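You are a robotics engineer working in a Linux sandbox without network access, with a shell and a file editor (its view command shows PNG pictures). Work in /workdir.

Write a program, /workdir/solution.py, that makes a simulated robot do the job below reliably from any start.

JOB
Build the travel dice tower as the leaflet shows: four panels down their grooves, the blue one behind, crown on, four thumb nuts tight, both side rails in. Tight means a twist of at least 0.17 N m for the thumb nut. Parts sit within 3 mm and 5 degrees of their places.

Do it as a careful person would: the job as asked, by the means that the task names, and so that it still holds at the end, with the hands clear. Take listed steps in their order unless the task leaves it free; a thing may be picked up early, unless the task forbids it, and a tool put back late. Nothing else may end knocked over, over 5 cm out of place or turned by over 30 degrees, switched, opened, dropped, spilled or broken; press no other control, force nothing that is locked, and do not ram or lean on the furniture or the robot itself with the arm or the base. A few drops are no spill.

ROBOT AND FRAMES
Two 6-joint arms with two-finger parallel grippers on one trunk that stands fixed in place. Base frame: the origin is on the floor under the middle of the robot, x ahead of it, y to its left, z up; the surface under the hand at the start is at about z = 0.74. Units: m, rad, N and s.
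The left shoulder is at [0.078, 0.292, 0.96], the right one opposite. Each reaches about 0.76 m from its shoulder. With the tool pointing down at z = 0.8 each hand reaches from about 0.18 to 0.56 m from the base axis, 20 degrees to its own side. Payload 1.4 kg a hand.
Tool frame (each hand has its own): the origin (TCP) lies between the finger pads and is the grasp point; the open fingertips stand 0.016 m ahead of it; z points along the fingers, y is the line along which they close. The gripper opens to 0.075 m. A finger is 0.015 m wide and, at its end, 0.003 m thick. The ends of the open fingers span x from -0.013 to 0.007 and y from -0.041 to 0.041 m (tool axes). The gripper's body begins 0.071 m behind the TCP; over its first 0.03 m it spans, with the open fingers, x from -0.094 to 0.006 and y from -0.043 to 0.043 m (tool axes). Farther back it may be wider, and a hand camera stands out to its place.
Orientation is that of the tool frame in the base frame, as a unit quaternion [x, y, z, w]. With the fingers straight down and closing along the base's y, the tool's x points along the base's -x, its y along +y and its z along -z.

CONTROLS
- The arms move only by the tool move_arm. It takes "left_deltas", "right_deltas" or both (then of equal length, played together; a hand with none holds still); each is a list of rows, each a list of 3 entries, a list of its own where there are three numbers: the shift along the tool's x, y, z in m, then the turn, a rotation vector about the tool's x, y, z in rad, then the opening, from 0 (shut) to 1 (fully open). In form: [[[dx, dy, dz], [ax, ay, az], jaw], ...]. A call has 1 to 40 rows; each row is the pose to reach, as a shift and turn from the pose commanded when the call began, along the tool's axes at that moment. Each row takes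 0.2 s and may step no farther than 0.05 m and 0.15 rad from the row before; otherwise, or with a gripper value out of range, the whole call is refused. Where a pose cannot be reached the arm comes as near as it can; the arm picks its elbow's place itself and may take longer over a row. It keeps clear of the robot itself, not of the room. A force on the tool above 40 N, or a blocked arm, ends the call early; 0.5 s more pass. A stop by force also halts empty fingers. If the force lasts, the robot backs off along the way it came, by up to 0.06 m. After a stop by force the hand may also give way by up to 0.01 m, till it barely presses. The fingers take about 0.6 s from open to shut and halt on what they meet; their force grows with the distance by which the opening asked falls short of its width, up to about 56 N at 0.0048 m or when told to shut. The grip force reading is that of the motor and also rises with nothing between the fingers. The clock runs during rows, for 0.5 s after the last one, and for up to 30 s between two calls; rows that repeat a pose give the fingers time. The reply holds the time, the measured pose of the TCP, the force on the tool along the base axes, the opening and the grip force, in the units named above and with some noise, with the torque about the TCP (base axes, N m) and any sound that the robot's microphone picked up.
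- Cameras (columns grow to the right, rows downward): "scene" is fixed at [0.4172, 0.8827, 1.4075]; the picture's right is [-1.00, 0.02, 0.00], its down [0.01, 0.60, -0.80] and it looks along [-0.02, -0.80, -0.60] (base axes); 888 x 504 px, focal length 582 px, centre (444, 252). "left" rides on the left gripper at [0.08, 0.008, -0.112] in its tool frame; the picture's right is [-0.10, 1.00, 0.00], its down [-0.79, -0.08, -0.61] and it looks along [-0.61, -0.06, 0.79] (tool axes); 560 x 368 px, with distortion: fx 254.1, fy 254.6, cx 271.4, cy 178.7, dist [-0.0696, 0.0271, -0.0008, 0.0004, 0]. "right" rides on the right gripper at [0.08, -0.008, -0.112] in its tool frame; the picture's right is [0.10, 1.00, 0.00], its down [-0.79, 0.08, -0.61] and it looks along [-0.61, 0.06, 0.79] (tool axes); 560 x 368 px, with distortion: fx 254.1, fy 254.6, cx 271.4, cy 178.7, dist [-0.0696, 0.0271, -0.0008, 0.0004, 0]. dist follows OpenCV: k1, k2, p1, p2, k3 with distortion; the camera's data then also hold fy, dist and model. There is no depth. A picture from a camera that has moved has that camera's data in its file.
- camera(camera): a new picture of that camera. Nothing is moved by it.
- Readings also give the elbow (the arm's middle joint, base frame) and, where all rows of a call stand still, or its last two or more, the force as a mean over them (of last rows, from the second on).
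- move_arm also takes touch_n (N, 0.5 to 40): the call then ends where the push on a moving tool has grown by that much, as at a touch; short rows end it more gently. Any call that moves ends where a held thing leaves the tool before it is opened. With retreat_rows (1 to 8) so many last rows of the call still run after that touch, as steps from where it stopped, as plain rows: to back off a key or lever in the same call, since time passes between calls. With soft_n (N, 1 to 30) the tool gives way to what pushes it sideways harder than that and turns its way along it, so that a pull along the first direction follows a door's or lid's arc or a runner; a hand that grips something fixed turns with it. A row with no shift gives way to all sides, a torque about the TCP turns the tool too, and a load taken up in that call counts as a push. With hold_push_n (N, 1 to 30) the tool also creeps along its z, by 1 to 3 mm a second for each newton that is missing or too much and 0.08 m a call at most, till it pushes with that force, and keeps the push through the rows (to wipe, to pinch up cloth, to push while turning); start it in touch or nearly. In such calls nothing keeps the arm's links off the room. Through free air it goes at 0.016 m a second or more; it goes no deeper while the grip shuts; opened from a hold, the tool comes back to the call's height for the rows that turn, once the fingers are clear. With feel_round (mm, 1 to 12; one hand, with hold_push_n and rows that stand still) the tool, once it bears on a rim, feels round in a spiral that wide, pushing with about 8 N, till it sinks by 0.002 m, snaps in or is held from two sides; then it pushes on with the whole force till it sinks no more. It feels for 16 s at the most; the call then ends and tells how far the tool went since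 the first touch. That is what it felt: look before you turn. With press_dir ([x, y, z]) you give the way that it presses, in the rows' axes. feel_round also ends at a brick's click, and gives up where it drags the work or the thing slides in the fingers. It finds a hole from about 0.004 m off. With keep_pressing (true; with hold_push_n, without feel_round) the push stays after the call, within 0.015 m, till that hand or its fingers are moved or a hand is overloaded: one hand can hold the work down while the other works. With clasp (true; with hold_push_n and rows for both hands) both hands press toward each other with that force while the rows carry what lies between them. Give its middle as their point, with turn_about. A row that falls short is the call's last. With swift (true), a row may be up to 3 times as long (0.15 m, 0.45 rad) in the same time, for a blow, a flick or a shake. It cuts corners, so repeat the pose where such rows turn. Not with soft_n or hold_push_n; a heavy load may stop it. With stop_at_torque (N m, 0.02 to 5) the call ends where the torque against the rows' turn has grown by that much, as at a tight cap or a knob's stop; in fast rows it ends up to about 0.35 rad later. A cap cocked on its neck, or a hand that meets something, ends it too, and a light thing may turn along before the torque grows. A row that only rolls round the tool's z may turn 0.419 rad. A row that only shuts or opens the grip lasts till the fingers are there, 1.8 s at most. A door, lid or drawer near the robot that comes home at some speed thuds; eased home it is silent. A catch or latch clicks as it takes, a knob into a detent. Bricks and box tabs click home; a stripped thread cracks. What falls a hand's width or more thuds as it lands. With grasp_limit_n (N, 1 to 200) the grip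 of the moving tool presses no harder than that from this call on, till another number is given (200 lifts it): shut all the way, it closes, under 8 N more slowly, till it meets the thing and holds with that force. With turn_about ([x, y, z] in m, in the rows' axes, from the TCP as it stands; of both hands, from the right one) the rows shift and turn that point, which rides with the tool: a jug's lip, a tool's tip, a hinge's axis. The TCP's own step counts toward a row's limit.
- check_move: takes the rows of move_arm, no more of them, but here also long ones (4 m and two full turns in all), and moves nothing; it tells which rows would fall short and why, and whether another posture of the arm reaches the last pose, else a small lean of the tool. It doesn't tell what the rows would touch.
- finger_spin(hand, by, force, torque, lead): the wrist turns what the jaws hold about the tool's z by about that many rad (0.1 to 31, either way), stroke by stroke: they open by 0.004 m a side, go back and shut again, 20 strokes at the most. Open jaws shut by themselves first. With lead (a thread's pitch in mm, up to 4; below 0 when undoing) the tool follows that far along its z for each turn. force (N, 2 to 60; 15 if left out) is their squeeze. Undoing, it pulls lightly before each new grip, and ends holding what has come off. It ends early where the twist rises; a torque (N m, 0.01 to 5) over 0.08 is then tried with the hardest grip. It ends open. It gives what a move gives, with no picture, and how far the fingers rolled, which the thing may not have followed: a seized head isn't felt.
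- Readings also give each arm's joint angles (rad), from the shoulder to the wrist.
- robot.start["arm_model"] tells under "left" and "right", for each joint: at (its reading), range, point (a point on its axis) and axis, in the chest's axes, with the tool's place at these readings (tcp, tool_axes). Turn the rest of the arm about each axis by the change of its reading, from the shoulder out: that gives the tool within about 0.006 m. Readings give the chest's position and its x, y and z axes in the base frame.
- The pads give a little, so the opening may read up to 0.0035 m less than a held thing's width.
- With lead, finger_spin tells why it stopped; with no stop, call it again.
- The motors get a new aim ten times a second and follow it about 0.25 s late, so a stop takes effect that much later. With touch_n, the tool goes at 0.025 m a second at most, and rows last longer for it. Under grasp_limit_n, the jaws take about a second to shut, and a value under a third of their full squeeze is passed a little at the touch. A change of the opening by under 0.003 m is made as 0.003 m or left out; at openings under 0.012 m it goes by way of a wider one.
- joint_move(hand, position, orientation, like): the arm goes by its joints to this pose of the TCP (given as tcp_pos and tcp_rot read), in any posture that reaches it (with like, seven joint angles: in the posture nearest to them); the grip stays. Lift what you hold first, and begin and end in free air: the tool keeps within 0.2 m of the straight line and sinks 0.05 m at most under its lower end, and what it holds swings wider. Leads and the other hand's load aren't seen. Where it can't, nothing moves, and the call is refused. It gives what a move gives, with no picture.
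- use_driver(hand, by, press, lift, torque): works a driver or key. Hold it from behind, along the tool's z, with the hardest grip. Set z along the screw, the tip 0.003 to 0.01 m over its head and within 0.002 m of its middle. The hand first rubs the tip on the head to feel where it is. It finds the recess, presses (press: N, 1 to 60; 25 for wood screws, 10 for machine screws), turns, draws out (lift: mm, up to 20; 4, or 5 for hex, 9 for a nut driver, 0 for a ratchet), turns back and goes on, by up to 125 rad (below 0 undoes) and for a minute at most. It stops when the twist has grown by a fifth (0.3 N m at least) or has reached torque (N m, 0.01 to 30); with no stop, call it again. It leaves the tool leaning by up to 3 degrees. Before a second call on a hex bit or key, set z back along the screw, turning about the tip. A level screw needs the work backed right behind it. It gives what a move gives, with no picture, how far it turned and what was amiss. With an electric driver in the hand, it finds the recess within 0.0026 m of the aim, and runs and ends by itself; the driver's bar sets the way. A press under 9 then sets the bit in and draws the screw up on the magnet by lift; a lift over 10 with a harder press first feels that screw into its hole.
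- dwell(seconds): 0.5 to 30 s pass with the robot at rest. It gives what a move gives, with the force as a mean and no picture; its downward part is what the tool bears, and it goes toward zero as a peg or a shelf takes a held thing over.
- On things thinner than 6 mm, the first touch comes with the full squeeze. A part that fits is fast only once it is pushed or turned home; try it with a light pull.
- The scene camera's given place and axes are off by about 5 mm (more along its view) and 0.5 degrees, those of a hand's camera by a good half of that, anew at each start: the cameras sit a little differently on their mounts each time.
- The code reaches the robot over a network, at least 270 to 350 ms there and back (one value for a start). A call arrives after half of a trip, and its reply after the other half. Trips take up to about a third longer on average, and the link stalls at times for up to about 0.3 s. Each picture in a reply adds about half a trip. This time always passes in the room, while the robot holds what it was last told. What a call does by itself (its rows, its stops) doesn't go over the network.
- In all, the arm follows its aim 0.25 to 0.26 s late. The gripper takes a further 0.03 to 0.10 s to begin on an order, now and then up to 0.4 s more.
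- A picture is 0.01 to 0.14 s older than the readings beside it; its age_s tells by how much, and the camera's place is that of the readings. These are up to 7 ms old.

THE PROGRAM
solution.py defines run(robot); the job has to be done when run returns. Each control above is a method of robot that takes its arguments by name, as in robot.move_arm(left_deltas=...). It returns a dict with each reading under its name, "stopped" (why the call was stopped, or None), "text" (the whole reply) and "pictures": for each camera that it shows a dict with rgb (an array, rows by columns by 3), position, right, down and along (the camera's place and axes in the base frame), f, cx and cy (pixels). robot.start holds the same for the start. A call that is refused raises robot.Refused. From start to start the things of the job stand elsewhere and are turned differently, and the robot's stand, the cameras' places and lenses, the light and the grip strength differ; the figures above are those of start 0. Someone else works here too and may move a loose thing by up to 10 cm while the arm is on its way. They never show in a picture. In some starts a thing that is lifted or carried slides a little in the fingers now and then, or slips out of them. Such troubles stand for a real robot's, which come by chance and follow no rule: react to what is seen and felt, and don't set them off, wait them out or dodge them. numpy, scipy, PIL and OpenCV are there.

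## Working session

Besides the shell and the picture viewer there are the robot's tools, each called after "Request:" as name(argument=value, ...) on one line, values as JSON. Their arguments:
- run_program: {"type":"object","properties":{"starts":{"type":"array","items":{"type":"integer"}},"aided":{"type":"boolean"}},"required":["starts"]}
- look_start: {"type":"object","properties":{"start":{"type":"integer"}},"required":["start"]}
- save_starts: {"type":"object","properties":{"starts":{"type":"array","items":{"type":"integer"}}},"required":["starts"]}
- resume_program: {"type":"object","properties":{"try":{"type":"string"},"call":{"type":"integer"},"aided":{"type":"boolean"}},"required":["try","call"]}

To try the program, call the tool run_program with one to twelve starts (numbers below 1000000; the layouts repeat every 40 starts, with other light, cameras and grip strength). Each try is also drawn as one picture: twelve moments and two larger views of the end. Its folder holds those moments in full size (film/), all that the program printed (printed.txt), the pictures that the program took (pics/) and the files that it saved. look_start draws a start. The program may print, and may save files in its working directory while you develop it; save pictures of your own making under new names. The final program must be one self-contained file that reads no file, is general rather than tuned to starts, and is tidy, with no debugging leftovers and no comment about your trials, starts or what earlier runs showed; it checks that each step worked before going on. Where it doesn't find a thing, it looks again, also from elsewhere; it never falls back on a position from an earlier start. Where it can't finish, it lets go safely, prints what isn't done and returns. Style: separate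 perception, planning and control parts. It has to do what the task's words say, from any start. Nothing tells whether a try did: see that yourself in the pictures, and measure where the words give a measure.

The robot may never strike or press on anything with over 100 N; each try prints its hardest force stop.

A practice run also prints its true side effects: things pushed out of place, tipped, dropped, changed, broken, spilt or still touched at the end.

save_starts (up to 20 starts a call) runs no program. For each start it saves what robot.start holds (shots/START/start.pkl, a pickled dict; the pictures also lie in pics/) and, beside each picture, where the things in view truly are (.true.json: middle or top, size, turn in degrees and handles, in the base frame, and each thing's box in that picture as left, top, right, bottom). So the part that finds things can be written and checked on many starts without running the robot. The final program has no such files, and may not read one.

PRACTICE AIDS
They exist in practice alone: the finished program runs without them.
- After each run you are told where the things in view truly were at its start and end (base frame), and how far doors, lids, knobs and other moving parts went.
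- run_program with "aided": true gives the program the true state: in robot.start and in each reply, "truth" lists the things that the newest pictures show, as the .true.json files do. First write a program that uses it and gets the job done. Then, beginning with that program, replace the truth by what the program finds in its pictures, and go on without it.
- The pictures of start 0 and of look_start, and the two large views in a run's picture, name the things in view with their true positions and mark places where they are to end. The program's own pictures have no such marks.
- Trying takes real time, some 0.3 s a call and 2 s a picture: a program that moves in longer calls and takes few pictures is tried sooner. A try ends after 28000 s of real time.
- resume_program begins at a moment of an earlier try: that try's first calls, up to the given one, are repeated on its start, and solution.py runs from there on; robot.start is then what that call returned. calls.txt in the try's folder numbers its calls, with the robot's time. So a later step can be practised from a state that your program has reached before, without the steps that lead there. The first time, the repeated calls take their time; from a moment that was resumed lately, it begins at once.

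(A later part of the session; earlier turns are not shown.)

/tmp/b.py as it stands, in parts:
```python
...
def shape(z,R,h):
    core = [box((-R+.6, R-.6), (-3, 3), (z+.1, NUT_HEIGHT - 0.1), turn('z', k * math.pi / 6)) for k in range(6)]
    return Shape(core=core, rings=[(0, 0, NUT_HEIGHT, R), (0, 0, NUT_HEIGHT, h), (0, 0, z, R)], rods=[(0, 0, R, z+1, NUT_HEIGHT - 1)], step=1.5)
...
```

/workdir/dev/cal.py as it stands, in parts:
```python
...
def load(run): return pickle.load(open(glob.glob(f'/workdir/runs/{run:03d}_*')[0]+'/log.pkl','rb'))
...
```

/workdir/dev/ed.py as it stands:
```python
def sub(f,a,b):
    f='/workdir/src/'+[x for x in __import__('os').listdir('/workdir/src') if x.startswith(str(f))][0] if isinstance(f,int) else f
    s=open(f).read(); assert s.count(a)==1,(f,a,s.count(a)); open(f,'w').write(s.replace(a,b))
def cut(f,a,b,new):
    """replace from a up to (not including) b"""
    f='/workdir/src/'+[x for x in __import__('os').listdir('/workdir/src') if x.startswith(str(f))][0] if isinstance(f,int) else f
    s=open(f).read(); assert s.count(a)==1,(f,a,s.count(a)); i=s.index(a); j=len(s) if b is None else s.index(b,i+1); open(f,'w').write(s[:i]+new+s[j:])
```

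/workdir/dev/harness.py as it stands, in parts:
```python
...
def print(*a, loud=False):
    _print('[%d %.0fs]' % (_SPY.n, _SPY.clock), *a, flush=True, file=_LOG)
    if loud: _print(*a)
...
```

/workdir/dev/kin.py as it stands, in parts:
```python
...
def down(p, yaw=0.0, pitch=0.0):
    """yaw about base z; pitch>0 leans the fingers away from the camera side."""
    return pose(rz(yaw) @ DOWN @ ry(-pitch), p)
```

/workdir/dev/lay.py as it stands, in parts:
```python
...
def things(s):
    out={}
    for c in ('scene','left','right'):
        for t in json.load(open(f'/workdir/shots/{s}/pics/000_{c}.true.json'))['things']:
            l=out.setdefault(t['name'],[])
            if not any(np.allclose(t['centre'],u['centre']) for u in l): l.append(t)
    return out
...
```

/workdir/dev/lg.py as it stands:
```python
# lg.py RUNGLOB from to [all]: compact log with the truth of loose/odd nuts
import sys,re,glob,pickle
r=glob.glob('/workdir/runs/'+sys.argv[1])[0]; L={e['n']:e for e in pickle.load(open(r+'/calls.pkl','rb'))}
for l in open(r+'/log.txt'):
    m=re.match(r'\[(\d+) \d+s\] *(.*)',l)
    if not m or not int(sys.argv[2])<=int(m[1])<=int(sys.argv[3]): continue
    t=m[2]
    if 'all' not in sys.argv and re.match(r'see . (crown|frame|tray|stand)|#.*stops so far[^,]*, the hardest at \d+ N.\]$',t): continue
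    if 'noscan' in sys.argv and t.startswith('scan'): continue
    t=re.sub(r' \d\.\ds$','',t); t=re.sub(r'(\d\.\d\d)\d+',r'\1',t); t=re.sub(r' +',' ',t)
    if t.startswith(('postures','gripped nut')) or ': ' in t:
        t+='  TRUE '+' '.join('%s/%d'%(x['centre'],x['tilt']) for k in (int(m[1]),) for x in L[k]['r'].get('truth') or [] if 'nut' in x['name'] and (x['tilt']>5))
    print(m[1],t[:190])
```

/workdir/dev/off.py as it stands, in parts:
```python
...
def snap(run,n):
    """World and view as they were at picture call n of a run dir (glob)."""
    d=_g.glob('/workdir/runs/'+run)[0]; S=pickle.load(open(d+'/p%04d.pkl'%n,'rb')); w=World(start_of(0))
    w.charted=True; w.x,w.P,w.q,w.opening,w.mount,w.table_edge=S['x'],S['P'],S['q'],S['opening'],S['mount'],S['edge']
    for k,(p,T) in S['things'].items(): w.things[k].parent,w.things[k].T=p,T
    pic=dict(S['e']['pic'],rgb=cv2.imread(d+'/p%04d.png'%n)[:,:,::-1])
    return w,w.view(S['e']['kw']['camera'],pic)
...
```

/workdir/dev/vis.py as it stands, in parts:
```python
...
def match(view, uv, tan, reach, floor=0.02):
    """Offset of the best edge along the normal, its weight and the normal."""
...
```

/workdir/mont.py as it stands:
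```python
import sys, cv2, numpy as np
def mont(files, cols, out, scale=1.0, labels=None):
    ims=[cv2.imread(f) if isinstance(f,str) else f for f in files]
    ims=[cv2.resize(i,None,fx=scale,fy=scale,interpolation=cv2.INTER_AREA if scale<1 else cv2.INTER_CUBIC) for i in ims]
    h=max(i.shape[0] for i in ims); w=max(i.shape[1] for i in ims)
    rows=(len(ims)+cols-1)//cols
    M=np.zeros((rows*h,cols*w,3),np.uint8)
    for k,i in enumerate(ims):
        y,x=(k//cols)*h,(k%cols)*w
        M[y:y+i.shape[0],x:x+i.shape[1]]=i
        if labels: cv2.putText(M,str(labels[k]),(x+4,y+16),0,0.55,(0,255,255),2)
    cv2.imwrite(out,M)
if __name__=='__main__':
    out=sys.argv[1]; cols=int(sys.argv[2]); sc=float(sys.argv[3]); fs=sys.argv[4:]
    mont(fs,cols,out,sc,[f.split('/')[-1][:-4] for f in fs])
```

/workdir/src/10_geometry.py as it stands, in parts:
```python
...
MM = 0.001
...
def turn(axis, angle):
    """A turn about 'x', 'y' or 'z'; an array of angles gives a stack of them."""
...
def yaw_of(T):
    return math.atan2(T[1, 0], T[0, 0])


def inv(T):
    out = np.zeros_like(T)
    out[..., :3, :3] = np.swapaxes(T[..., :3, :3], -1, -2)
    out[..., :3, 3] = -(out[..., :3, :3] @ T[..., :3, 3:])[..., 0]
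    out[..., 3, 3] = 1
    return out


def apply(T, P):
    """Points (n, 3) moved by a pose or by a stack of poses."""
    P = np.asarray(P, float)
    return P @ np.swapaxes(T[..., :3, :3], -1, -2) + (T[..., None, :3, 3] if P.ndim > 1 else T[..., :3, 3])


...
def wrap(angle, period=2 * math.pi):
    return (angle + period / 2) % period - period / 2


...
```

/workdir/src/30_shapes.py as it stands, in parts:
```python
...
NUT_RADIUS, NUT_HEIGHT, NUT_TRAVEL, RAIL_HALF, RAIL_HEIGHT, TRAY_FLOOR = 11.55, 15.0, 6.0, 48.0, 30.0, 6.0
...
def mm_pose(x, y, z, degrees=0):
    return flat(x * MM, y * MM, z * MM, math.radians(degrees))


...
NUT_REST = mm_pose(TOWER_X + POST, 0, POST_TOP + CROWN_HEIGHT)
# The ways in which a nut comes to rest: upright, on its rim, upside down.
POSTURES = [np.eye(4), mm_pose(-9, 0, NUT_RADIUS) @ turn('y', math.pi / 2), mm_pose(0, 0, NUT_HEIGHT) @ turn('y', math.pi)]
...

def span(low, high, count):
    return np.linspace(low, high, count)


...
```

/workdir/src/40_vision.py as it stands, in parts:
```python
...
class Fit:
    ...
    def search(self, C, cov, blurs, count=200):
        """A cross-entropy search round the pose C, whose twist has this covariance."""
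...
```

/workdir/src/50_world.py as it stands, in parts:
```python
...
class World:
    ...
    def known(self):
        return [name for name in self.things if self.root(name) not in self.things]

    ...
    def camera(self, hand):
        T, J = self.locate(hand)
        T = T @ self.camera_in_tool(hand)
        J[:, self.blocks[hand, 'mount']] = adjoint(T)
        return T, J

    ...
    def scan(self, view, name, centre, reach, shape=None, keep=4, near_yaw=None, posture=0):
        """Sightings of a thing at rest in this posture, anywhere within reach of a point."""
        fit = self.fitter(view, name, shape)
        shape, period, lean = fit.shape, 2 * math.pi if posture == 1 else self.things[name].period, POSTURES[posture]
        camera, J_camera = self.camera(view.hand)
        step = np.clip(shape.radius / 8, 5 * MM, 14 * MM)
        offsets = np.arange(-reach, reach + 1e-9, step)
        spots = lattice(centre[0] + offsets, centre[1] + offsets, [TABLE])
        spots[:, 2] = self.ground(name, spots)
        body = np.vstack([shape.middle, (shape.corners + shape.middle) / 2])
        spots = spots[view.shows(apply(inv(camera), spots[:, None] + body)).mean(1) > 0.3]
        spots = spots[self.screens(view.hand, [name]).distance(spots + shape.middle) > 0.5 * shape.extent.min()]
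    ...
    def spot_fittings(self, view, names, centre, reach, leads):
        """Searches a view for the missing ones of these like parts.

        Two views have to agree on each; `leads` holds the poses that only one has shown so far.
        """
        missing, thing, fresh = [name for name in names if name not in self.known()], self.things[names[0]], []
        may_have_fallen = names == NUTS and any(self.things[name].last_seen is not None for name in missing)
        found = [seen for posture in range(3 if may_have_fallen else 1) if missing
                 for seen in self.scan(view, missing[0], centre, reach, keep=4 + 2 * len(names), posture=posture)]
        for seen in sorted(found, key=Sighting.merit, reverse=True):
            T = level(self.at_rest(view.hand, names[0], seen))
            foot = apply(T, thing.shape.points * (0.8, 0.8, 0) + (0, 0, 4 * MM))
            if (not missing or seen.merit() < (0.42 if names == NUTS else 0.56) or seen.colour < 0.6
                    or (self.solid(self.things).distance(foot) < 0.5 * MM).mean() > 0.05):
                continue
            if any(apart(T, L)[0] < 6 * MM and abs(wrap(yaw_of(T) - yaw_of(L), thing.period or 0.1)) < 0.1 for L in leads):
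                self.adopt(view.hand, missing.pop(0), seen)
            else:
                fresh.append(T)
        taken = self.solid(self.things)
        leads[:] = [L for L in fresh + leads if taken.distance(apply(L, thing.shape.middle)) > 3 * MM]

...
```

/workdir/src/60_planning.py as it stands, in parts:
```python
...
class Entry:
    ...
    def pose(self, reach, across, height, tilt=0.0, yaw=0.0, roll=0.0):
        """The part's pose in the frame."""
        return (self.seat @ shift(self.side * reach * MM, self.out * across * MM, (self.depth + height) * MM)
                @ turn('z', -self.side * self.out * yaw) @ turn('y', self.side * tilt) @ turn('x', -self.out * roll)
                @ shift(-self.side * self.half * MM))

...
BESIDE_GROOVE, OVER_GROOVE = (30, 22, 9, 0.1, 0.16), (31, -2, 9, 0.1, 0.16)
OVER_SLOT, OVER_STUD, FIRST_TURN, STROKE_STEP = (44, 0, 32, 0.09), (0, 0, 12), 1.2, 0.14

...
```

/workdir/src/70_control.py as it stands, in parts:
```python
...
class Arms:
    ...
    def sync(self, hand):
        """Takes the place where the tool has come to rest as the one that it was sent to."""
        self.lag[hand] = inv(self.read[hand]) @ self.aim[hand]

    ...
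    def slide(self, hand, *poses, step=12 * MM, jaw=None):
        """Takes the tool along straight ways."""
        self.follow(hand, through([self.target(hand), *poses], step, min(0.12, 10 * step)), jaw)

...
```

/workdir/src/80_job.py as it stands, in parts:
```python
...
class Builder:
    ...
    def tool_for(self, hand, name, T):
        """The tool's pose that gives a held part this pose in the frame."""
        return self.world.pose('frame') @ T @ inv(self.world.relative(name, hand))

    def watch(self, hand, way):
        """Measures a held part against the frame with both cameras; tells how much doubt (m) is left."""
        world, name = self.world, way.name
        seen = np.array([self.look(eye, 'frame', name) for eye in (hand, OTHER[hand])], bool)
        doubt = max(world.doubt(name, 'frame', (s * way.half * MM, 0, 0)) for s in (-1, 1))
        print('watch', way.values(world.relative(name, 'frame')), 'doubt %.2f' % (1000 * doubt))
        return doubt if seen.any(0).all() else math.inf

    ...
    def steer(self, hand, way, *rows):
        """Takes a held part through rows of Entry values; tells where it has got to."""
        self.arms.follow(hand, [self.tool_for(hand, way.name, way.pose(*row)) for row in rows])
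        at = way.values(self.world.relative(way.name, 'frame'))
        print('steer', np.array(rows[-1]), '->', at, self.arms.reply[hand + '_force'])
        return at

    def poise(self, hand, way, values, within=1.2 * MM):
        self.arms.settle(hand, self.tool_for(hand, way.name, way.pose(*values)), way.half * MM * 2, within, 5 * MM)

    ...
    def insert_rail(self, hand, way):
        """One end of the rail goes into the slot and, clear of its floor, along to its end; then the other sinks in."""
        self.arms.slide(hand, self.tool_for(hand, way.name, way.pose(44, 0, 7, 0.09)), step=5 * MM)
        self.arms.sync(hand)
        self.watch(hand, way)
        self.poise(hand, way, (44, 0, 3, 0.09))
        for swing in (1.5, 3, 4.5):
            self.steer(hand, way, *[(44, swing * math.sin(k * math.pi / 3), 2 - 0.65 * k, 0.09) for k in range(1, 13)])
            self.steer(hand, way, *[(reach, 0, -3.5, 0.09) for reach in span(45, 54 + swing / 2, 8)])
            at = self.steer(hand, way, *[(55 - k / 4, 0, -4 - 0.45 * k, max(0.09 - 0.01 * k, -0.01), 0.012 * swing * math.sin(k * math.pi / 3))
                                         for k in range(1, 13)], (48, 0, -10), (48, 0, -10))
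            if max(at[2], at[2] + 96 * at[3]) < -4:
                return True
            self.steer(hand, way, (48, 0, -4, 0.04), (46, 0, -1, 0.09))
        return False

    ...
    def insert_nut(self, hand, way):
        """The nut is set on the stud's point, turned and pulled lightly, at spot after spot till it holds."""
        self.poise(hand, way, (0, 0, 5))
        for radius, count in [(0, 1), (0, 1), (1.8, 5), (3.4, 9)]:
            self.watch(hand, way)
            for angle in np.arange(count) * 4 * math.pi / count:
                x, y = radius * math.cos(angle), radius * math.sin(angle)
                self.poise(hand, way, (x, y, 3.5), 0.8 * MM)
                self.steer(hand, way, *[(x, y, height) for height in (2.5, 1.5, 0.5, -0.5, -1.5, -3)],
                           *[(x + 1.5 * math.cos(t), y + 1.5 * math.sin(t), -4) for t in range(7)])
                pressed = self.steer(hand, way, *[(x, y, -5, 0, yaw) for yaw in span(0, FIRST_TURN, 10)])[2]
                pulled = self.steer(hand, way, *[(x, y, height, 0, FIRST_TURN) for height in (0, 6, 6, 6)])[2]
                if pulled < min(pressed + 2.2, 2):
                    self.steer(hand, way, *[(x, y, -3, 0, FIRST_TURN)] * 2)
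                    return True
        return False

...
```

```bash
cd /workdir && grep -n -A16 "def insert_rail" bak/src_026/80_job.py; grep -n "OVER_SLOT\|'rail': \[" bak/src_026/60_planning.py; cat dev/seat.py | head -20; for r in 025_start51 026_start68 026_start45; do echo $r; awk '/===== fit the rail 1/,0' runs/$r/log.txt | grep "steer\|seated\|watch\|TRUE" | sed 's/  */ /g' | cut -c1-170; done
```

```text
420:    def insert_rail(self, hand, way):
421-        """One end of the rail goes into the slot and along to its end; then the other sinks in."""
422-        self.arms.slide(hand, self.tool_for(hand, way.name, way.pose(46, 0, 7, 0.06)), step=5 * MM)
423-        self.arms.sync(hand)
424-        self.watch(hand, way)
425-        self.poise(hand, way, (46, 0, 3, 0.06))
426-        for swing in (1.5, 3, 4.5):
427-            self.steer(hand, way, *[(46, swing * math.sin(k * math.pi / 3), 2 - 0.65 * k, 0.06) for k in range(1, 13)])
428-            at = self.steer(hand, way, *[(min(46 + k, 51), 0, -6 - k / 4, max(0.06 - 0.007 * k, -0.01), 0.012 * swing * math.sin(k * math.pi / 3))
429-                                         for k in range(1, 13)], (48, 0, -10), (48, 0, -10))
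430-            if max(at[2], at[2] + 96 * at[3]) < -3:
431-                return True
432-        return False
433-
434-    def set_down(self, hand, way):
435-        self.poise(hand, way, (0, 0, 3 - way.depth))
436-        return self.steer(hand, way, *[(0, 0, h - way.depth) for h in (1, -1, -3, -3)])[2] < 2 - way.depth
261:        return self.pose(*{'panel': BESIDE_GROOVE, 'rail': OVER_SLOT}.get(kind_of(self.name), OVER_STUD))
265:        more = {'panel': [OVER_GROOVE, (44, 0, 0, 0.1)], 'rail': [(50, 0, -4, 0.06)],
271:OVER_SLOT, OVER_STUD, FIRST_TURN, STROKE_STEP = (46, 0, 32, 0.06), (0, 0, 12), 1.2, 0.14
import pickle,sys,re,glob,numpy as np
N={'yellow':'short yellow panel','red':'tall red panel','blue':'blue panel','clear':'clear panel','crown':'square crown'}
for r in sorted(sum((glob.glob('/workdir/runs/'+a) for a in sys.argv[1:]),[])):
    L={e['n']:e for e in pickle.load(open(r+'/calls.pkl','rb'))}; out=''; cur=None
    for l in open(r+'/log.txt'):
        m=re.search(r'===== fit the (\w+)',l)
        if m: cur=m[1]
        m=re.match(r'\[(\d+) \d+s\] steer \[ *39.5 .* -> \[(.*?)\]',l)
        if m: last=float(m[2].split()[2])
        m=re.match(r'\[(\d+) \d+s\] seated \[(.*?)\]',l)
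        if m and cur in N and cur!='crown':
            t=[x for k in (int(m[1]),int(m[1])-1) for x in L[k]['r'].get('truth') or [] if x['name']==N[cur]]
            out+=' %s[%.1f] %.1f/%s'%(cur[0],last+(102.5 if cur=='yellow' else 134.5),float(m[2].split()[2])*1e3,round(t[0]['centre'][2]*1e3-(841 if cur=='yellow' else 825)) if t else '?')
    print(r[-11:],out)
025_start51
[606 1397s] watch [46.9866 1.7128 32.4805 0.0592 0.0031 -0.0001] doubt 0.57
[609 1401s] watch [46.5006 0.6825 7.1109 0.0643 -0.0045 -0.0013] doubt 0.50
[612 1410s] steer [46. -0. -5.8 0.06] -> [45.976 -0.0253 -5.3357 0.0574 0.0029 0.0012] [0.9, -0.1, 1.4]
[613 1414s] steer [ 48 0 -10] -> [46.854 0.2033 -8.0201 0.0065 0.0011 0.0035] [-1.1, -1.9, 4.3]
[617 1417s] seated [-0.0001 0.0004 -0.0005 -0.0037 0.0023 0.0002] 0.0004640491551680707
[629 1444s] watch [45.8178 -0.3421 31.9885 0.0653 0.0024 0.0014] doubt 0.40
[632 1448s] watch [44.8051 1.6591 8.3061 0.0676 0.0002 -0.0027] doubt 0.38
[635 1457s] steer [46. -0. -5.8 0.06] -> [45.7886 -0.6036 -6.5677 0.0655 0.0043 -0.0027] [-1.6, -1.1, 1.1]
[636 1461s] steer [ 48 0 -10] -> [48.2692 -0.2798 -6.8185 -0.0003 0.004 0.0025] [0.5, -0.6, 3.7]
[640 1464s] seated [-0.0004 0.0003 -0.0007 0.006 -0.0025 3.1407] 0.00032197584400979777
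026_start68
[618 1535s] watch [47.5919 0.8799 31.1769 0.0609 0.004 0.0011] doubt 0.65
[621 1539s] watch [44.7165 2.1429 8.4309 0.0639 0.001 -0.0068] doubt 0.58
[624 1548s] steer [46. -0. -5.8 0.06] -> [45.693 -0.1997 -6.4595 0.0648 0.0007 0.0002] [0.1, -1.0, 0.1]
[625 1552s] steer [ 48 0 -10] -> [45.8651 0.4314 -8.6135 0.013 -0.0024 0.0015] [-0.7, -0.5, 1.9]
[629 1556s] seated [ 0.0003 0.0006 -0.0004 -0.0018 0.0024 0.005 ] 0.0005663003231148332
[641 1584s] watch [48.2188 -1.0721 32.6792 0.052 0.0026 -0.0051] doubt 0.95
[644 1588s] watch [45.1755 1.9059 8.8958 0.0643 -0.001 -0.0126] doubt 0.85
[646 1596s] steer [46. -0. -5.8 0.06] -> [46.012 -0.0837 -4.6711 0.0623 0.0041 0.0015] [0.3, -0.1, 1.1]
[647 1600s] steer [ 48 0 -10] -> [44.8298 0.2114 -2.5858 0.022 -0.0002 0.0074] [-1.1, -3.1, 6.5]
[648 1603s] steer [46. -0. -5.8 0.06] -> [46.3958 0.1845 -5.0462 0.0594 0.0038 0.0047] [-3.7, -0.7, 0.6]
[649 1606s] steer [ 48 0 -10] -> [44.958 0.3655 -2.8789 0.0205 -0.0008 0.0119] [-0.4, -2.8, 5.0]
[650 1610s] steer [46. -0. -5.8 0.06] -> [45.8495 -0.3725 -5.3221 0.0632 0.0017 0.0029] [-1.1, -0.1, 1.3]
[651 1614s] steer [ 48 0 -10] -> [45.9234 -0.686 -4.1786 0.0173 0.0001 0.0152] [-0.4, -1.3, 5.0]
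[658 1627s] watch [46.5108 1.7325 34.1677 0.0619 0.0083 -0.002 ] doubt 0.75
[661 1632s] watch [45.6291 -0.0715 7.3118 0.0645 -0.0002 -0.0018] doubt 0.68
[664 1642s] steer [46. -0. -5.8 0.06] -> [46.0333 0.1085 -4.5652 0.0562 -0.0018 -0.0029] [-1.3, -2.3, 4.6]
[665 1646s] steer [ 48 0 -10] -> [45.8383 -0.0153 -3.9458 0.0187 0.0014 0.0108] [-2.4, -4.8, 7.1]
[666 1649s] steer [46. -0. -5.8 0.06] -> [46.2347 -0.178 -4.3968 0.0557 0.0007 0.0012] [-1.5, -1.0, 3.5]
[667 1653s] steer [ 48 0 -10] -> [46.7211 -0.1495 -4.388 0.0183 -0.0036 0.0076] [-1.4, -2.6, 6.5]
[668 1656s] steer [46. -0. -5.8 0.06] -> [47.3034 0.7665 -4.3043 0.0553 0.0041 -0.0003] [-3.8, -1.9, 4.0]
[669 1660s] steer [ 48 0 -10] -> [46.6096 -0.7002 -4.2465 0.014 -0.0074 0.0115] [-0.3, -3.5, 4.3]
[676 1672s] watch [45.5145 -0.0007 32.2917 0.073 0.0059 -0.006 ] doubt 0.62
[679 1677s] watch [45.6676 -0.4119 7.4683 0.06 0.0042 0.0052] doubt 0.54
[682 1688s] steer [46. -0. -5.8 0.06] -> [46.4343 -0.3987 -4.0425 0.0569 0.0001 0.0002] [-0.7, -1.2, 3.7]
[683 1691s] steer [ 48 0 -10] -> [46.6689 0.1485 -4.1981 0.0165 -0.0034 0.0012] [-0.8, -2.9, 5.1]
[684 1695s] steer [46. -0. -5.8 0.06] -> [46.6227 0.2016 -4.2641 0.0544 -0.0031 -0.0068] [-0.3, -0.8, 2.6]
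[685 1698s] steer [ 48 0 -10] -> [46.6171 -0.4336 -4.1071 0.011 -0.0035 0.0002] [-1.8, -4.8, 7.1]
[689 1702s] seated [-0.0004 -0. 0.0037 -0.0062 0.0109 -3.139 ] 0.0005328952697268848
[701 1726s] seated [-0.0002 0.0001 0.0011 -0.0176 0.0191 -3.1372] 0.0005344356315613133
026_start45
[628 1527s] watch [46.0541 -0.0473 31.5642 0.0672 0.0054 0.0075] doubt 0.69
[631 1531s] watch [45.744 0.9731 8.3075 0.0581 -0.0004 -0.0049] doubt 0.60
[633 1539s] steer [46. -0. -5.8 0.06] -> [45.4716 -0.3956 -6.3459 0.0609 -0.0015 0.0013] [0.4, -1.1, 0.2]
[634 1543s] steer [ 48 0 -10] -> [45.9073 0.1137 -8.1826 0.0126 -0.0041 0.0043] [1.8, -0.3, 4.2]
[638 1546s] seated [-0.0001 -0.0001 -0.0007 0.0007 0.0026 0.0049] 0.000497214154761998
[650 1574s] watch [45.4681 0.3838 31.0431 0.06 0.0013 0.0023] doubt 0.63
[653 1578s] watch [45.305 0.3866 10.1027 0.0646 0.0022 -0.0053] doubt 0.56
[655 1585s] steer [46. -0. -5.8 0.06] -> [45.753 -0.2294 -5.9815 0.0603 0.0006 -0.002 ] [-2.8, -1.1, 1.3]
[656 1589s] steer [ 48 0 -10] -> [47.6046 -0.1426 -6.6402 0.0025 0.0012 -0.0028] [-2.1, -0.7, 2.3]
[660 1592s] seated [-0.0001 0. -0.0008 -0.0043 0.0017 -3.1386] 0.0004694697155861188
```

```bash
cd /workdir && python - <<'E'
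import json,glob,numpy as np
rows=[]
for s in range(40):
    T={}
    for f in glob.glob(f'shots/{s}/pics/*.true.json')+glob.glob(f'shots/{s}/*.true.json'):
        d=json.load(open(f)); d=d if isinstance(d,list) else d.get('things',d)
        for x in d: T[x['name']]=x
    if s==0: 
        for k,v in T.items(): print(k,{a:b for a,b in v.items() if a not in('name','box')})
    tr=[v for k,v in T.items() if 'tray' in k][0]; lf=[v for k,v in T.items() if 'leaf' in k]
    if lf: rows.append((s,*np.round(np.array(lf[0]['centre'])-tr['centre'],3),lf[0].get('yaw',lf[0].get('turn')),*lf[0]['size']))
R=np.array(rows,float); print(R.min(0),R.max(0))
E
```

```text
tower frame {'centre': [0.443, 0.12, 0.827], 'size': [0.24, 0.136, 0.174], 'yaw': -27.0, 'tilt': 0, 'foot_top_z': [0.74, 0.914]}
short yellow panel {'centre': [0.378, 0.462, 0.798], 'size': [0.079, 0.053, 0.102], 'yaw': -92.0, 'tilt': 2, 'foot_top_z': [0.747, 0.85]}
clear panel {'centre': [0.399, 0.346, 0.815], 'size': [0.079, 0.005, 0.134], 'yaw': -92.0, 'tilt': 0, 'foot_top_z': [0.748, 0.882]}
blue panel {'centre': [0.488, 0.459, 0.815], 'size': [0.079, 0.005, 0.134], 'yaw': -92.0, 'tilt': 0, 'foot_top_z': [0.748, 0.882]}
tall red panel {'centre': [0.459, 0.344, 0.814], 'size': [0.079, 0.053, 0.134], 'yaw': -92.0, 'tilt': 2, 'foot_top_z': [0.747, 0.882]}
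square crown {'centre': [0.489, -0.121, 0.752], 'size': [0.118, 0.118, 0.012], 'yaw': -95.0, 'tilt': 0, 'foot_top_z': [0.746, 0.758]}
side rail {'centre': [0.399, -0.102, 0.761], 'size': [0.096, 0.01, 0.03], 'yaw': -95.0, 'tilt': 0, 'foot_top_z': [0.746, 0.776]}
thumb nut {'centre': [0.466, -0.288, 0.753], 'size': [0.024, 0.024, 0.015], 'yaw': 173.0, 'tilt': 0, 'foot_top_z': [0.746, 0.761]}
fittings tray {'centre': [0.463, -0.171, 0.746], 'size': [0.28, 0.215, 0.013], 'yaw': -95.0, 'tilt': 0, 'foot_top_z': [0.74, 0.753]}
panel stand {'centre': [0.431, 0.403, 0.753], 'size': [0.23, 0.17, 0.026], 'yaw': -92.0, 'tilt': 0, 'foot_top_z': [0.74, 0.766]}
[ 1.00e+00  2.47e-01  1.10e-02  1.27e-01 -1.02e+02  4.20e-01  1.93e-01
  2.65e-01] [ 38.      0.315   0.093   0.127 -76.      0.42    0.193   0.265]
```

```bash
cd /workdir && python dev/lg.py '027_start47' 105 205 noscan | grep -v "see . nut . True" | cut -c1-170 | head -40; cat dev/t18.py; cat src/40_vision.py | sed -n 100,225p
```

```text
109 postures [1.86 1.48 2.17]  TRUE [0.35, -0.27, 0.753]/180
109 FLIPPED 2 [0, 0, 180, 0]
109 fit the nut 1: flipped on purpose  TRUE [0.35, -0.27, 0.753]/180
116 see l nut 1 False (0.11 n72 c0.0 s1) moved 0.0 0.0
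118 see l nut 1 False (0.07 n73 c0.0 s10) moved 0.0 0.0
125 postures [2.16 1.54 2.27]  TRUE [0.35, -0.27, 0.753]/180
131 gripped nut 1 0.02 [ 0.00 0.00 0.00 -0.00 0.00 -0.00]  TRUE [0.35, -0.27, 0.754]/180
141 postures [1.53 2.20 1.57]  TRUE [0.354, -0.266, 0.757]/90
147 gripped nut 1 0.02 [ 0.00 0.00 0.00 -0.00 -0.00 0.00]  TRUE [0.352, -0.267, 0.757]/90
158 postures [1.90 1.39 2.22]  TRUE [0.35, -0.27, 0.753]/180
164 gripped nut 1 0.02 [-0.00 0.00 -0.00 -0.00 -0.00 -0.00]  TRUE [0.35, -0.27, 0.754]/180
175 postures [1.36 2.01 1.22]  TRUE [0.352, -0.275, 0.757]/90
182 gripped nut 1 0.02 [ 0.00 0.00 0.00 0.00 -0.00 0.00]  TRUE [0.352, -0.275, 0.757]/90
193 postures [2.22 1.38 1.79]  TRUE 
193 fit the nut 1: the nut 1 does not stand up  TRUE 
205 postures [2.27 1.30 1.92 ]  TRUE 
# posture discrimination on pictures of nuts: t18.py RUN n1 n2 ..
exec(open('/workdir/dev/off.py').read())
def truth_at(run,n):
    d=_g.glob('/workdir/runs/'+run)[0]
    return [x for e in pickle.load(open(d+'/calls.pkl','rb')) if e['n']==n for x in e['r'].get('truth') or [] if 'nut' in x['name']]
ims=[];lab=[]
for n in map(int,sys.argv[2:]):
    w,v=snap(sys.argv[1],n)
    for k in NUTS: w.forget(k)
    for x in truth_at(sys.argv[1],n):
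        c=np.array(x['centre'])
        if x['tilt']<20 and c[2]>0.9: continue
        cam=w.camera(v.hand)[0]
        if not v.shows(apply(inv(cam),c[None]))[0]: continue
        t=time.time(); S=[w.scan(v,'nut 1',c,0.02,keep=3,posture=p)[:1] for p in range(3)]
        print(n,x['tilt'],x['yaw'],'d %.2f'%np.linalg.norm(c-cam[:3,3]),[('%.2f'%s[0].merit() if s else '-') for s in S],'%.1fs'%(time.time()-t), round(math.degrees(yaw_of(level(cam@S[1][0].C)))) if S[1] else '')
        u,vv=v.project(apply(inv(cam),c[None]))[0].astype(int); u,vv=np.clip(u,35,525),np.clip(vv,35,333)
        b=max((s[0] for s in S if s),key=Sighting.merit,default=None)
        if b: ims.append(draw(v,marks(w,v,'nut 1',b.C),4,(u-35,vv-35,u+35,vv+35))); lab.append(n)
mont(ims,6,'/workdir/v/m.png',1,lab)
        grey = step.mean(2, keepdims=True)
        m = np.sqrt(3 * grey[..., 0] ** 2 + 4 * ((step - grey) ** 2).sum(2))
        inner, s = m[:, 1:-1], s[2:-2]
        peak = (inner >= m[:, :-2]) & (inner > m[:, 2:]) & (inner > 0.02)
        rank = np.where(peak, np.sqrt(inner) * np.exp(-0.5 * (s / (0.6 * reach)) ** 2), 0)
        i, k = np.arange(len(uv)), rank.argmax(1)
        a, b, c = m[i, k], m[i, k + 1], m[i, k + 2]
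        offset = s[k] + 0.25 * np.clip((a - c) / np.minimum(a - 2 * b + c, -1e-6), -1, 1)
        return offset, np.where(rank[i, k] > 0, np.minimum(b / 0.1, 1.0), 0)


class Fit:
    """Fits one shape to one view. Poses are the shape's in the camera; `others` may hide it."""

    def __init__(self, view, shape, others, rng):
        self.view, self.shape, self.others, self.rng = view, shape, others, rng

    def unhidden(self, C, P, inner=False):
        """With `inner`, a point inside the shape stands for the surface in front of it."""
        seen = ~self.shape.hides(inv(C)[:3, 3], P) | (inner and self.shape.distance(P) < 0)
        seen[seen] = ~self.others.hides(np.zeros(3), apply(C, P[seen]))
        return seen

    def outline(self, C):
        """The visible edge points with their directions, pixels, normals and weights."""
        P, D = self.shape.edges(inv(C)[:3, 3])
        Pc = apply(C, P)
        uv = self.view.project(Pc)
        tangent = self.view.project(apply(C, P + self.shape.step * D)) - uv
        length = np.linalg.norm(tangent, axis=1)
        seen = self.view.shows(Pc) & (length > 0.3)
        seen[seen] = self.unhidden(C, P[seen])
        normal = tangent[seen, ::-1] * (-1, 1) / length[seen, None]
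        return P[seen], D[seen], uv[seen], normal, np.minimum(1, length[seen] / 2.5)

    def colour_scores(self, C, poses):
        score = np.zeros(len(poses))
        for colour, P, gain in self.shape.patches:
            P = P[self.unhidden(C, P, True)]
            if len(P):
                score += gain * self.view.sample(self.view.colour(colour), self.view.project(apply(poses, P))).mean(1)
        return score

    def scores(self, C, poses, blur, count):
        """How well each pose explains the picture, going by what is visible at the pose C."""
        P, D = self.shape.edges(inv(C)[:3, 3])
        pick = self.rng.permutation(len(P))[:4 * count]
        pick = pick[self.unhidden(C, P[pick])][:count]
        if len(pick) < 8:
            return np.zeros(len(poses))
        uv = self.view.project(apply(poses, P[pick]))
        tangent = self.view.project(apply(poses, P[pick] + MM * D[pick])) - uv
        layer = np.rint(np.arctan2(tangent[..., 0], -tangent[..., 1]) * 12 / math.pi).astype(int) % 12
        weight = np.linalg.norm(tangent, axis=2)
        edges = (self.view.sample(self.view.edge_layers(blur), uv, layer) * weight).sum(1) / (weight.sum(1) + 1e-9)
        return edges + self.colour_scores(C, poses)

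    def search(self, C, cov, blurs, count=200):
        """A cross-entropy search round the pose C, whose twist has this covariance."""
        mean, spread, stiff = np.zeros(6), cov, np.linalg.inv(cov)
        centre = pose(None, self.shape.middle)
        to_centre = adjoint(inv(centre))

        def posed(x):
            return C @ centre @ twist(to_centre @ x) @ inv(centre)
        for blur in blurs:
            X = mean + self.rng.standard_normal((count, 6)) @ np.linalg.cholesky(spread).T
            score = self.scores(posed(mean), np.array([posed(x) for x in X]), blur, 200) - 0.002 * (X @ stiff * X).sum(1)
            best = X[np.argsort(-score)[:count // 10]]
            spread = 0.7 * (best - mean).T @ (best - mean) / len(best) + 0.15 * spread
            mean = best[:len(best) // 2].mean(0)
        return posed(mean)

    def refine(self, C, expected, cov, reaches=(3, 2, 2)):
        """Robust least squares on the edges, from C and held loosely to the expected pose."""
        stiff = 0.1 * np.linalg.inv(cov)
        for reach in reaches:
            P, _, uv, normal, share = self.outline(C)
            if len(P) < 12:
                return None
            offset, weight = self.view.nearest_edges(uv, normal, reach)
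            Pc = apply(C, P)
            G = np.column_stack([((self.view.project(Pc + 1e-5 * C[:3, k]) - uv) * normal).sum(1) for k in range(3)]) / 1e-5
            J, x, home = np.hstack([G, np.cross(P, G)]), np.zeros(6), untwist(inv(C) @ expected)
            for _ in range(6):
                W = share * weight / (1 + ((offset - J @ x) / (0.2 * reach + 0.1)) ** 2) ** 2
                H = J.T @ (J * W[:, None])
                x = np.linalg.solve(H + stiff, J.T @ (W * offset) + stiff @ home)
            C = C @ twist(x)
        rest = offset - J @ x
        matched = share * (np.abs(rest) < 0.7) * ramp(weight, 0.15, 0.4)
        return Sighting(C, H, J.T @ (W * rest), matched.sum() / share.sum(), share.sum(), self.colour_share(C))

    def colour_share(self, C):
        """How much of the shape's own colour, or glare, shows where it should (1 if that is not in view)."""
        view, values = self.view, []
        for colour, P, gain in self.shape.patches:
            P = apply(C, P[self.unhidden(C, P, True)])
            uv = view.project(P[view.shows(P)])
            if gain > 0:
                values += list(np.maximum(view.sample(view.colour(colour), uv), 0.8 * view.sample(view.glare, uv)))
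        return float(np.mean(values)) if len(values) > 2 else 1.0

    def best(self, C, cov, tries=2):
        """The best fit near an expected pose."""
        corners = self.shape.corners[apply(C, self.shape.corners)[:, 2] > 0.03]
        if not len(corners):
            return None
        uv = self.view.project(apply(C, corners))
        moves = [self.view.project(apply(C @ twist(0.01 * x), corners)) - uv for x in np.linalg.cholesky(cov).T]
        doubt = 100 * np.median(np.linalg.norm(moves, axis=(0, 2)))
        blurs = [b for b in (6, 6, 4, 4, 2.5, 2.5, 1.5, 1.5) if b < max(2.6, 0.8 * doubt)]
        starts = [C] + [self.search(C, 1.5 * cov, blurs) for _ in range(tries if doubt > 1.0 else 0)]
        found = [s for s in (self.refine(start, C, cov) for start in starts) if s]
        return max(found, key=Sighting.merit, default=None)


class Sighting:
    """A fitted pose with the edges' information about it and how well the shape matched."""

    def __init__(self, C, information, gradient, matched, size, colour):
        self.C, self.information, self.gradient = C, information, gradient
        self.matched, self.size, self.colour = matched, size, colour

    def merit(self):
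        return self.matched * self.size / (self.size + 10) * (0.5 + 0.5 * self.colour)
```

```bash
cd /workdir && cat > dev/e1.py <<'E'
from dev.ed import *
# rails
sub(60,"OVER_SLOT, OVER_STUD, FIRST_TURN, STROKE_STEP = (44, 0, 32, 0.09)","OVER_SLOT, OVER_STUD, FIRST_TURN, STROKE_STEP = (46, 0, 32, 0.08)")
cut(80,"        self.arms.slide(hand, self.tool_for(hand, way.name, way.pose(44, 0, 7, 0.09))","        return False\n\n    def set_down",
'''        self.arms.slide(hand, self.tool_for(hand, way.name, way.pose(46, 0, 7, 0.08)), step=5 * MM)
        self.arms.sync(hand)
        self.watch(hand, way)
        self.poise(hand, way, (46, 0, 3, 0.08))
        for swing in (1.5, 3, 4.5):
            self.steer(hand, way, *[(46, swing * math.sin(k * math.pi / 3), 2 - 0.65 * k, 0.08) for k in range(1, 13)])
            self.steer(hand, way, *[(reach, 0, -3.5, 0.08) for reach in span(47, 53 + swing / 2, 7)])
            at = self.steer(hand, way, *[(54 - k / 4, 0, -4 - 0.45 * k, max(0.08 - 0.009 * k, -0.01), 0.012 * swing * math.sin(k * math.pi / 3))
                                         for k in range(1, 13)], (48, 0, -10), (48, 0, -10))
            if max(at[2], at[2] + 96 * at[3]) < -4:
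                return True
            self.steer(hand, way, (48, 0, -4, 0.04), (46, 0, -1, 0.08))
''')
sub(80,"if pulled < min(pressed + 2.2, 2):","if pulled < min(pressed + 5, 1.6):")
# postures
cut(30,"# The ways in which a nut comes to rest","def span(",
'''# The ways in which a nut comes to rest: upright, leaning on its boss and rim, on its rim, upside down.
POSTURES = np.array([np.eye(4), mm_pose(-5.9, 0, 4.6) @ turn('y', 0.715), mm_pose(-9, 0, NUT_RADIUS) @ turn('y', math.pi / 2),
                     mm_pose(0, 0, NUT_HEIGHT) @ turn('y', math.pi)])
TILTED = (1, 2)


def posture_of(T):
    return np.abs(POSTURES[:, 2, 2] - T[2, 2]).argmin()


def level(T):
    """The level pose under a thing at rest; for a tilted nut, x runs along the nut's axis."""
    return T @ inv(POSTURES[posture_of(T)])


''')
sub(50,"2 * math.pi if posture == 1 else","2 * math.pi if posture in TILTED else")
sub(50,"for posture in range(3 if may_have_fallen else 1) if missing","for posture in range(len(POSTURES) if may_have_fallen else 1) if missing")
E
cat dev/ed.py; python dev/e1.py 2>&1 | tail -3; PYTHONPATH=$PYTHONPATH python -c "print(1)"; grep -n "46, 0, -1" -A4 src/80_job.py
```

```text
def sub(f,a,b):
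    f='/workdir/src/'+[x for x in __import__('os').listdir('/workdir/src') if x.startswith(str(f))][0] if isinstance(f,int) else f
    s=open(f).read(); assert s.count(a)==1,(f,a,s.count(a)); open(f,'w').write(s.replace(a,b))
def cut(f,a,b,new):
    """replace from a up to (not including) b"""
    f='/workdir/src/'+[x for x in __import__('os').listdir('/workdir/src') if x.startswith(str(f))][0] if isinstance(f,int) else f
    s=open(f).read(); assert s.count(a)==1,(f,a,s.count(a)); i=s.index(a); j=len(s) if b is None else s.index(b,i+1); open(f,'w').write(s[:i]+new+s[j:])
1
444:            self.steer(hand, way, (48, 0, -4, 0.04), (46, 0, -1, 0.08))
445-        return False
446-
447-    def set_down(self, hand, way):
448-        self.poise(hand, way, (0, 0, 3 - way.depth))
```

```bash
cd /workdir && cat > dev/t21.py <<'E'
# posture sightings for every study_nut of run 027 -> v/post.pkl
exec(open('/workdir/dev/off.py').read())
import re
out=[]
for d in sorted(_g.glob('/workdir/runs/027*'))[int(sys.argv[1])::2]:
    run=d.split('/')[-1]; L={e['n']:e for e in pickle.load(open(d+'/calls.pkl','rb'))}
    pics=sorted(int(f[-8:-4]) for f in _g.glob(d+'/p*.png')); cur=None
    for l in open(d+'/log.txt'):
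        m=re.search(r'===== fit the (nut \d)',l)
        if m: cur=m[1]
        m=re.match(r'\[(\d+) \d+s\] postures',l)
        if not m: continue
        ns=[p for p in pics if p<=int(m[1])][-3:]; views=[]
        for n in ns:
            w,v=snap(run,n)
            if cur not in w.known(): break
            mid=apply(w.pose(cur),w.things[cur].shape.middle)
            tr=sorted([x for x in L[n]['r'].get('truth') or [] if 'nut' in x['name']],key=lambda x:np.linalg.norm(x['centre']-mid))
            cam=w.camera(v.hand)[0]; t=time.time()
            S=[[(cam@s.C,s.matched,s.size,s.colour) for s in w.scan(v,cur,mid,0.02,keep=(2,5,5,2)[p],posture=p)] for p in range(4)]
            views.append(dict(n=n,S=S,truth=tr[0] if tr else None,cam=cam,mid=mid,t=time.time()-t))
        if len(views)==3: out.append((run,views))
pickle.dump(out,open('/workdir/v/post%s.pkl'%sys.argv[1],'wb'))
E
time (OMP_NUM_THREADS=1 python dev/t21.py 0 & OMP_NUM_THREADS=1 python dev/t21.py 1; wait)
cat > dev/t22.py <<'E'
exec(open('/workdir/dev/off.py').read())
D=sum((pickle.load(open('/workdir/v/post%d.pkl'%k,'rb')) for k in (0,1)),[])
def ev(f):
    bad=0;res=[]
    for run,V in D:
        tr=V[-1]['truth'] or V[0]['truth']
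        if not tr: continue
        k=np.abs(np.array([0,41,90,180])-tr['tilt']).argmin(); H=[]
        for p in range(4):
            yaws=[yaw_of(level(s[0])) for v in V for s in v['S'][p]] if p in TILTED else [0]
            H.append(sorted([(sum(max([f(*s[1:]) for s in v['S'][p] if p not in TILTED or abs(wrap(yaw_of(level(s[0]))-y))<0.5],default=0) for v in V),y) for y in yaws],reverse=True) or [(0,0)])
        sc=np.array([h[0][0] for h in H]); twin=max([s for s,y in H[k] if abs(wrap(y-H[k][0][1]))>1.2],default=0)
        res.append((run[-2:],V[-1]['n'],k,sc,sc[k]/np.delete(sc,k).max(),twin/max(sc[k],1e-9),[round(math.degrees(math.asin((v['cam'][2,3]-v['mid'][2])/np.linalg.norm(v['cam'][:3,3]-v['mid'])))) for v in V],'%.1fs'%V[0]['t']))
    return res
F={'merit':lambda m,n,c:m*n/(n+10)*(0.5+0.5*c),'count':lambda m,n,c:m*n*(0.5+0.5*c)/60,'llr3':lambda m,n,c:max(m-0.3,0)*n*(0.5+0.5*c)/30,'llr45':lambda m,n,c:max(m-0.45,0)*n*(0.5+0.5*c)/20}
R={k:ev(f) for k,f in F.items()}
for i,r in enumerate(R['merit']): print(*r[:3],r[3].round(2),' | '.join('%.2f %.2f'%(R[k][i][4],R[k][i][5]) for k in F),r[6],r[7])
E
python dev/t22.py
```

```text
13 90 2 [1.4  1.46 2.04 1.32] 1.39 0.94 | 1.49 0.84 | 1.98 0.81 | 3.12 0.77 [17, 60, 40] 3.6s
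13 109 3 [2.14 0.56 1.58 2.17] 1.02 0.00 | 1.40 0.00 | 1.36 0.00 | 1.31 0.00 [43, 56, 44] 3.6s
13 125 3 [2.04 1.09 1.49 2.24] 1.10 0.00 | 1.39 0.00 | 1.43 0.00 | 1.48 0.00 [63, 39, 30] 3.9s
13 152 3 [1.94 1.02 1.46 2.01] 1.04 0.00 | 1.07 0.00 | 1.08 0.00 | 1.09 0.00 [49, 50, 38] 3.7s
13 172 2 [1.22 1.43 2.03 1.28] 1.42 0.88 | 1.40 0.76 | 1.94 0.71 | 2.84 0.65 [74, 33, 40] 3.9s
13 190 1 [0.74 2.02 1.39 1.07] 1.45 0.23 | 1.36 0.24 | 1.86 0.17 | 3.24 0.09 [25, 27, 31] 3.6s
13 206 1 [1.2  2.23 1.45 1.16] 1.53 0.25 | 1.51 0.24 | 2.09 0.19 | 3.41 0.14 [39, 45, 46] 3.4s
13 233 0 [2.01 0.75 1.08 1.73] 1.16 0.00 | 1.03 0.00 | 1.21 0.00 | 1.46 0.00 [20, 21, 21] 3.6s
13 282 1 [1.15 2.05 1.35 0.85] 1.51 0.41 | 1.30 0.41 | 1.92 0.27 | 4.30 0.11 [56, 51, 26] 3.9s
13 317 0 [1.98 0.94 1.4  1.79] 1.10 0.00 | 1.04 0.00 | 1.17 0.00 | 1.33 0.00 [30, 26, 22] 3.8s
13 395 3 [1.88 0.62 1.36 1.99] 1.06 0.00 | 1.33 0.00 | 1.36 0.00 | 1.40 0.00 [35, 45, 52] 3.9s
13 414 2 [1.1  0.84 1.72 1.32] 1.30 0.87 | 1.17 0.82 | 1.44 0.77 | 2.06 0.71 [13, 36, 43] 3.0s
13 433 3 [1.97 0.9  1.38 2.  ] 1.01 0.00 | 1.20 0.00 | 1.20 0.00 | 1.19 0.00 [23, 18, 27] 3.7s
13 450 2 [1.28 0.67 2.1  1.38] 1.53 0.94 | 1.53 0.81 | 2.29 0.77 | 4.60 0.74 [21, 37, 42] 3.4s
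13 467 0 [2.17 1.01 1.32 1.83] 1.19 0.00 | 1.00 0.00 | 1.18 0.00 | 1.42 0.00 [54, 15, 21] 3.8s
13 482 0 [2.02 0.86 1.31 1.67] 1.21 0.00 | 1.16 0.00 | 1.35 0.00 | 1.69 0.00 [23, 24, 27] 3.9s
13 552 3 [1.82 0.68 1.64 1.94] 1.07 0.00 | 1.31 0.00 | 1.33 0.00 | 1.36 0.00 [46, 46, 54] 3.9s
13 572 2 [1.25 1.32 1.59 1.21] 1.21 0.73 | 1.07 0.76 | 1.27 0.80 | 1.75 0.87 [28, 70, 10] 3.4s
13 592 3 [2.01 1.   1.33 1.95] 0.97 0.00 | 1.32 0.00 | 1.26 0.00 | 1.19 0.00 [16, 23, 34] 3.8s
13 613 2 [1.33 1.52 2.   1.26] 1.31 0.97 | 1.60 0.81 | 2.00 0.77 | 2.83 0.73 [55, 48, 23] 3.7s
13 648 1 [1.28 2.09 1.34 1.17] 1.55 0.45 | 1.45 0.46 | 2.13 0.32 | 3.51 0.15 [43, 22, 53] 4.0s
13 677 1 [1.36 2.32 0.97 1.51] 1.53 0.55 | 1.47 0.55 | 2.00 0.48 | 3.14 0.40 [61, 39, 65] 4.0s
13 835 2 [0.38 0.77 1.81 1.07] 1.69 0.86 | 1.67 0.93 | 3.73 0.83 | 10.87 0.69 [32, 79, 9] 3.3s
13 853 0 [2.08 1.23 1.22 1.72] 1.21 0.00 | 1.10 0.00 | 1.29 0.00 | 1.56 0.00 [20, 23, 20] 3.2s
68 109 2 [1.15 1.46 2.02 1.21] 1.38 0.96 | 1.54 0.78 | 2.00 0.77 | 2.96 0.75 [43, 28, 72] 3.9s
68 126 3 [1.83 0.96 1.26 2.13] 1.16 0.00 | 1.41 0.00 | 1.57 0.00 | 1.76 0.00 [76, 19, 38] 3.6s
68 142 3 [1.58 0.84 0.84 2.04] 1.29 0.00 | 1.45 0.00 | 1.70 0.00 | 2.16 0.00 [64, 32, 16] 3.5s
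68 159 2 [1.23 1.44 1.93 1.36] 1.33 0.91 | 1.52 0.72 | 1.97 0.70 | 2.58 0.66 [21, 60, 26] 3.4s
68 177 1 [1.11 1.92 0.74 0.72] 1.74 0.22 | 1.50 0.26 | 3.02 0.18 | 62.31 0.07 [28, 34, 17] 3.7s
68 200 1 [0.77 2.16 1.22 0.75] 1.78 0.19 | 1.56 0.20 | 2.94 0.12 | 12.87 0.02 [21, 51, 67] 3.2s
68 222 1 [1.13 1.8  0.76 0.71] 1.60 0.60 | 1.52 0.63 | 2.74 0.32 | 15.16 0.00 [38, 81, 44] 3.9s
68 244 1 [1.1  2.13 0.83 0.72] 1.93 0.38 | 1.78 0.40 | 4.14 0.22 | 13.07 0.07 [54, 27, 76] 3.5s
68 267 1 [0.75 2.03 1.12 0.66] 1.81 0.43 | 1.75 0.46 | 3.63 0.33 | 15.35 0.18 [39, 50, 67] 2.9s
68 290 1 [1.   2.04 1.32 0.66] 1.55 0.23 | 1.31 0.24 | 1.99 0.16 | 4.72 0.08 [53, 24, 50] 3.2s
47 92 2 [1.14 1.07 2.1  1.24] 1.70 0.85 | 1.45 0.78 | 2.39 0.70 | 2.95 0.61 [53, 73, 26] 3.9s
47 109 3 [1.96 0.67 1.   2.16] 1.10 0.00 | 1.40 0.00 | 1.42 0.00 | 1.44 0.00 [56, 35, 63] 3.8s
47 125 3 [2.31 1.08 1.05 2.21] 0.96 0.00 | 1.02 0.00 | 0.99 0.00 | 0.97 0.00 [75, 48, 46] 3.8s
47 141 2 [1.48 0.65 2.26 1.47] 1.53 0.98 | 1.72 0.79 | 2.45 0.80 | 4.27 0.80 [21, 38, 33] 3.5s
47 158 3 [2.04 0.65 1.11 2.22] 1.09 0.00 | 1.26 0.00 | 1.32 0.00 | 1.37 0.00 [22, 44, 67] 3.7s
47 175 2 [1.31 0.99 2.02 1.28] 1.55 0.96 | 1.39 0.86 | 2.11 0.83 | 4.36 0.80 [44, 57, 71] 4.1s
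47 193 0 [2.21 1.15 1.36 1.82] 1.21 0.00 | 1.02 0.00 | 1.20 0.00 | 1.45 0.00 [21, 52, 68] 3.8s
47 205 0 [2.31 1.15 0.83 1.95] 1.18 0.00 | 0.96 0.00 | 1.07 0.00 | 1.21 0.00 [72, 34, 35] 4.0s
47 329 0 [1.91 1.59 0.96 1.88] 1.02 0.00 | 0.94 0.00 | 1.01 0.00 | 1.10 0.00 [15, 22, 41] 2.8s
47 393 0 [2.23 1.38 1.29 1.77] 1.26 0.00 | 1.21 0.00 | 1.45 0.00 | 1.81 0.00 [18, 29, 26] 3.5s
47 416 0 [2.17 0.91 1.4  1.83] 1.18 0.00 | 1.10 0.00 | 1.25 0.00 | 1.45 0.00 [31, 23, 27] 3.9s
47 441 0 [2.38 1.69 1.14 1.9 ] 1.26 0.00 | 1.15 0.00 | 1.30 0.00 | 1.50 0.00 [30, 26, 64] 4.0s
47 623 0 [1.95 0.82 0.77 1.73] 1.12 0.00 | 1.00 0.00 | 1.18 0.00 | 1.46 0.00 [14, 11, 31] 3.0s
70 84 2 [1.42 1.6  2.15 1.63] 1.32 0.96 | 1.50 0.80 | 1.92 0.78 | 2.68 0.75 [34, 13, 46] 3.9s
70 100 3 [1.66 1.19 1.59 1.96] 1.18 0.00 | 1.35 0.00 | 1.51 0.00 | 1.80 0.00 [76, 48, 35] 3.4s
70 119 3 [1.78 1.17 1.47 1.95] 1.09 0.00 | 1.36 0.00 | 1.43 0.00 | 1.53 0.00 [42, 30, 64] 3.7s
70 138 2 [1.4  1.66 2.1  1.43] 1.27 0.94 | 1.36 0.85 | 1.61 0.81 | 2.02 0.77 [72, 24, 46] 4.0s
70 158 0 [2.07 0.83 1.03 1.75] 1.18 0.00 | 1.11 0.00 | 1.26 0.00 | 1.49 0.00 [22, 25, 27] 3.5s
70 228 3 [2.   1.09 1.41 2.22] 1.11 0.00 | 1.25 0.00 | 1.31 0.00 | 1.39 0.00 [52, 25, 22] 3.9s
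70 241 3 [1.52 1.01 0.75 2.12] 1.39 0.00 | 1.54 0.00 | 1.98 0.00 | 2.92 0.00 [58, 19, 20] 3.7s
70 253 3 [2.15 1.02 1.31 2.37] 1.10 0.00 | 1.39 0.00 | 1.43 0.00 | 1.48 0.00 [40, 36, 76] 4.1s
70 264 3 [1.87 1.07 1.35 2.17] 1.16 0.00 | 1.32 0.00 | 1.44 0.00 | 1.60 0.00 [65, 26, 20] 2.8s
70 276 3 [1.81 0.71 1.28 2.12] 1.17 0.00 | 1.31 0.00 | 1.42 0.00 | 1.56 0.00 [49, 32, 16] 3.7s
70 287 3 [2.07 1.13 0.84 2.3 ] 1.11 0.00 | 1.35 0.00 | 1.42 0.00 | 1.50 0.00 [64, 34, 34] 3.7s
real	6m19.041s
user	10m44.202s
sys	0m1.540s
```

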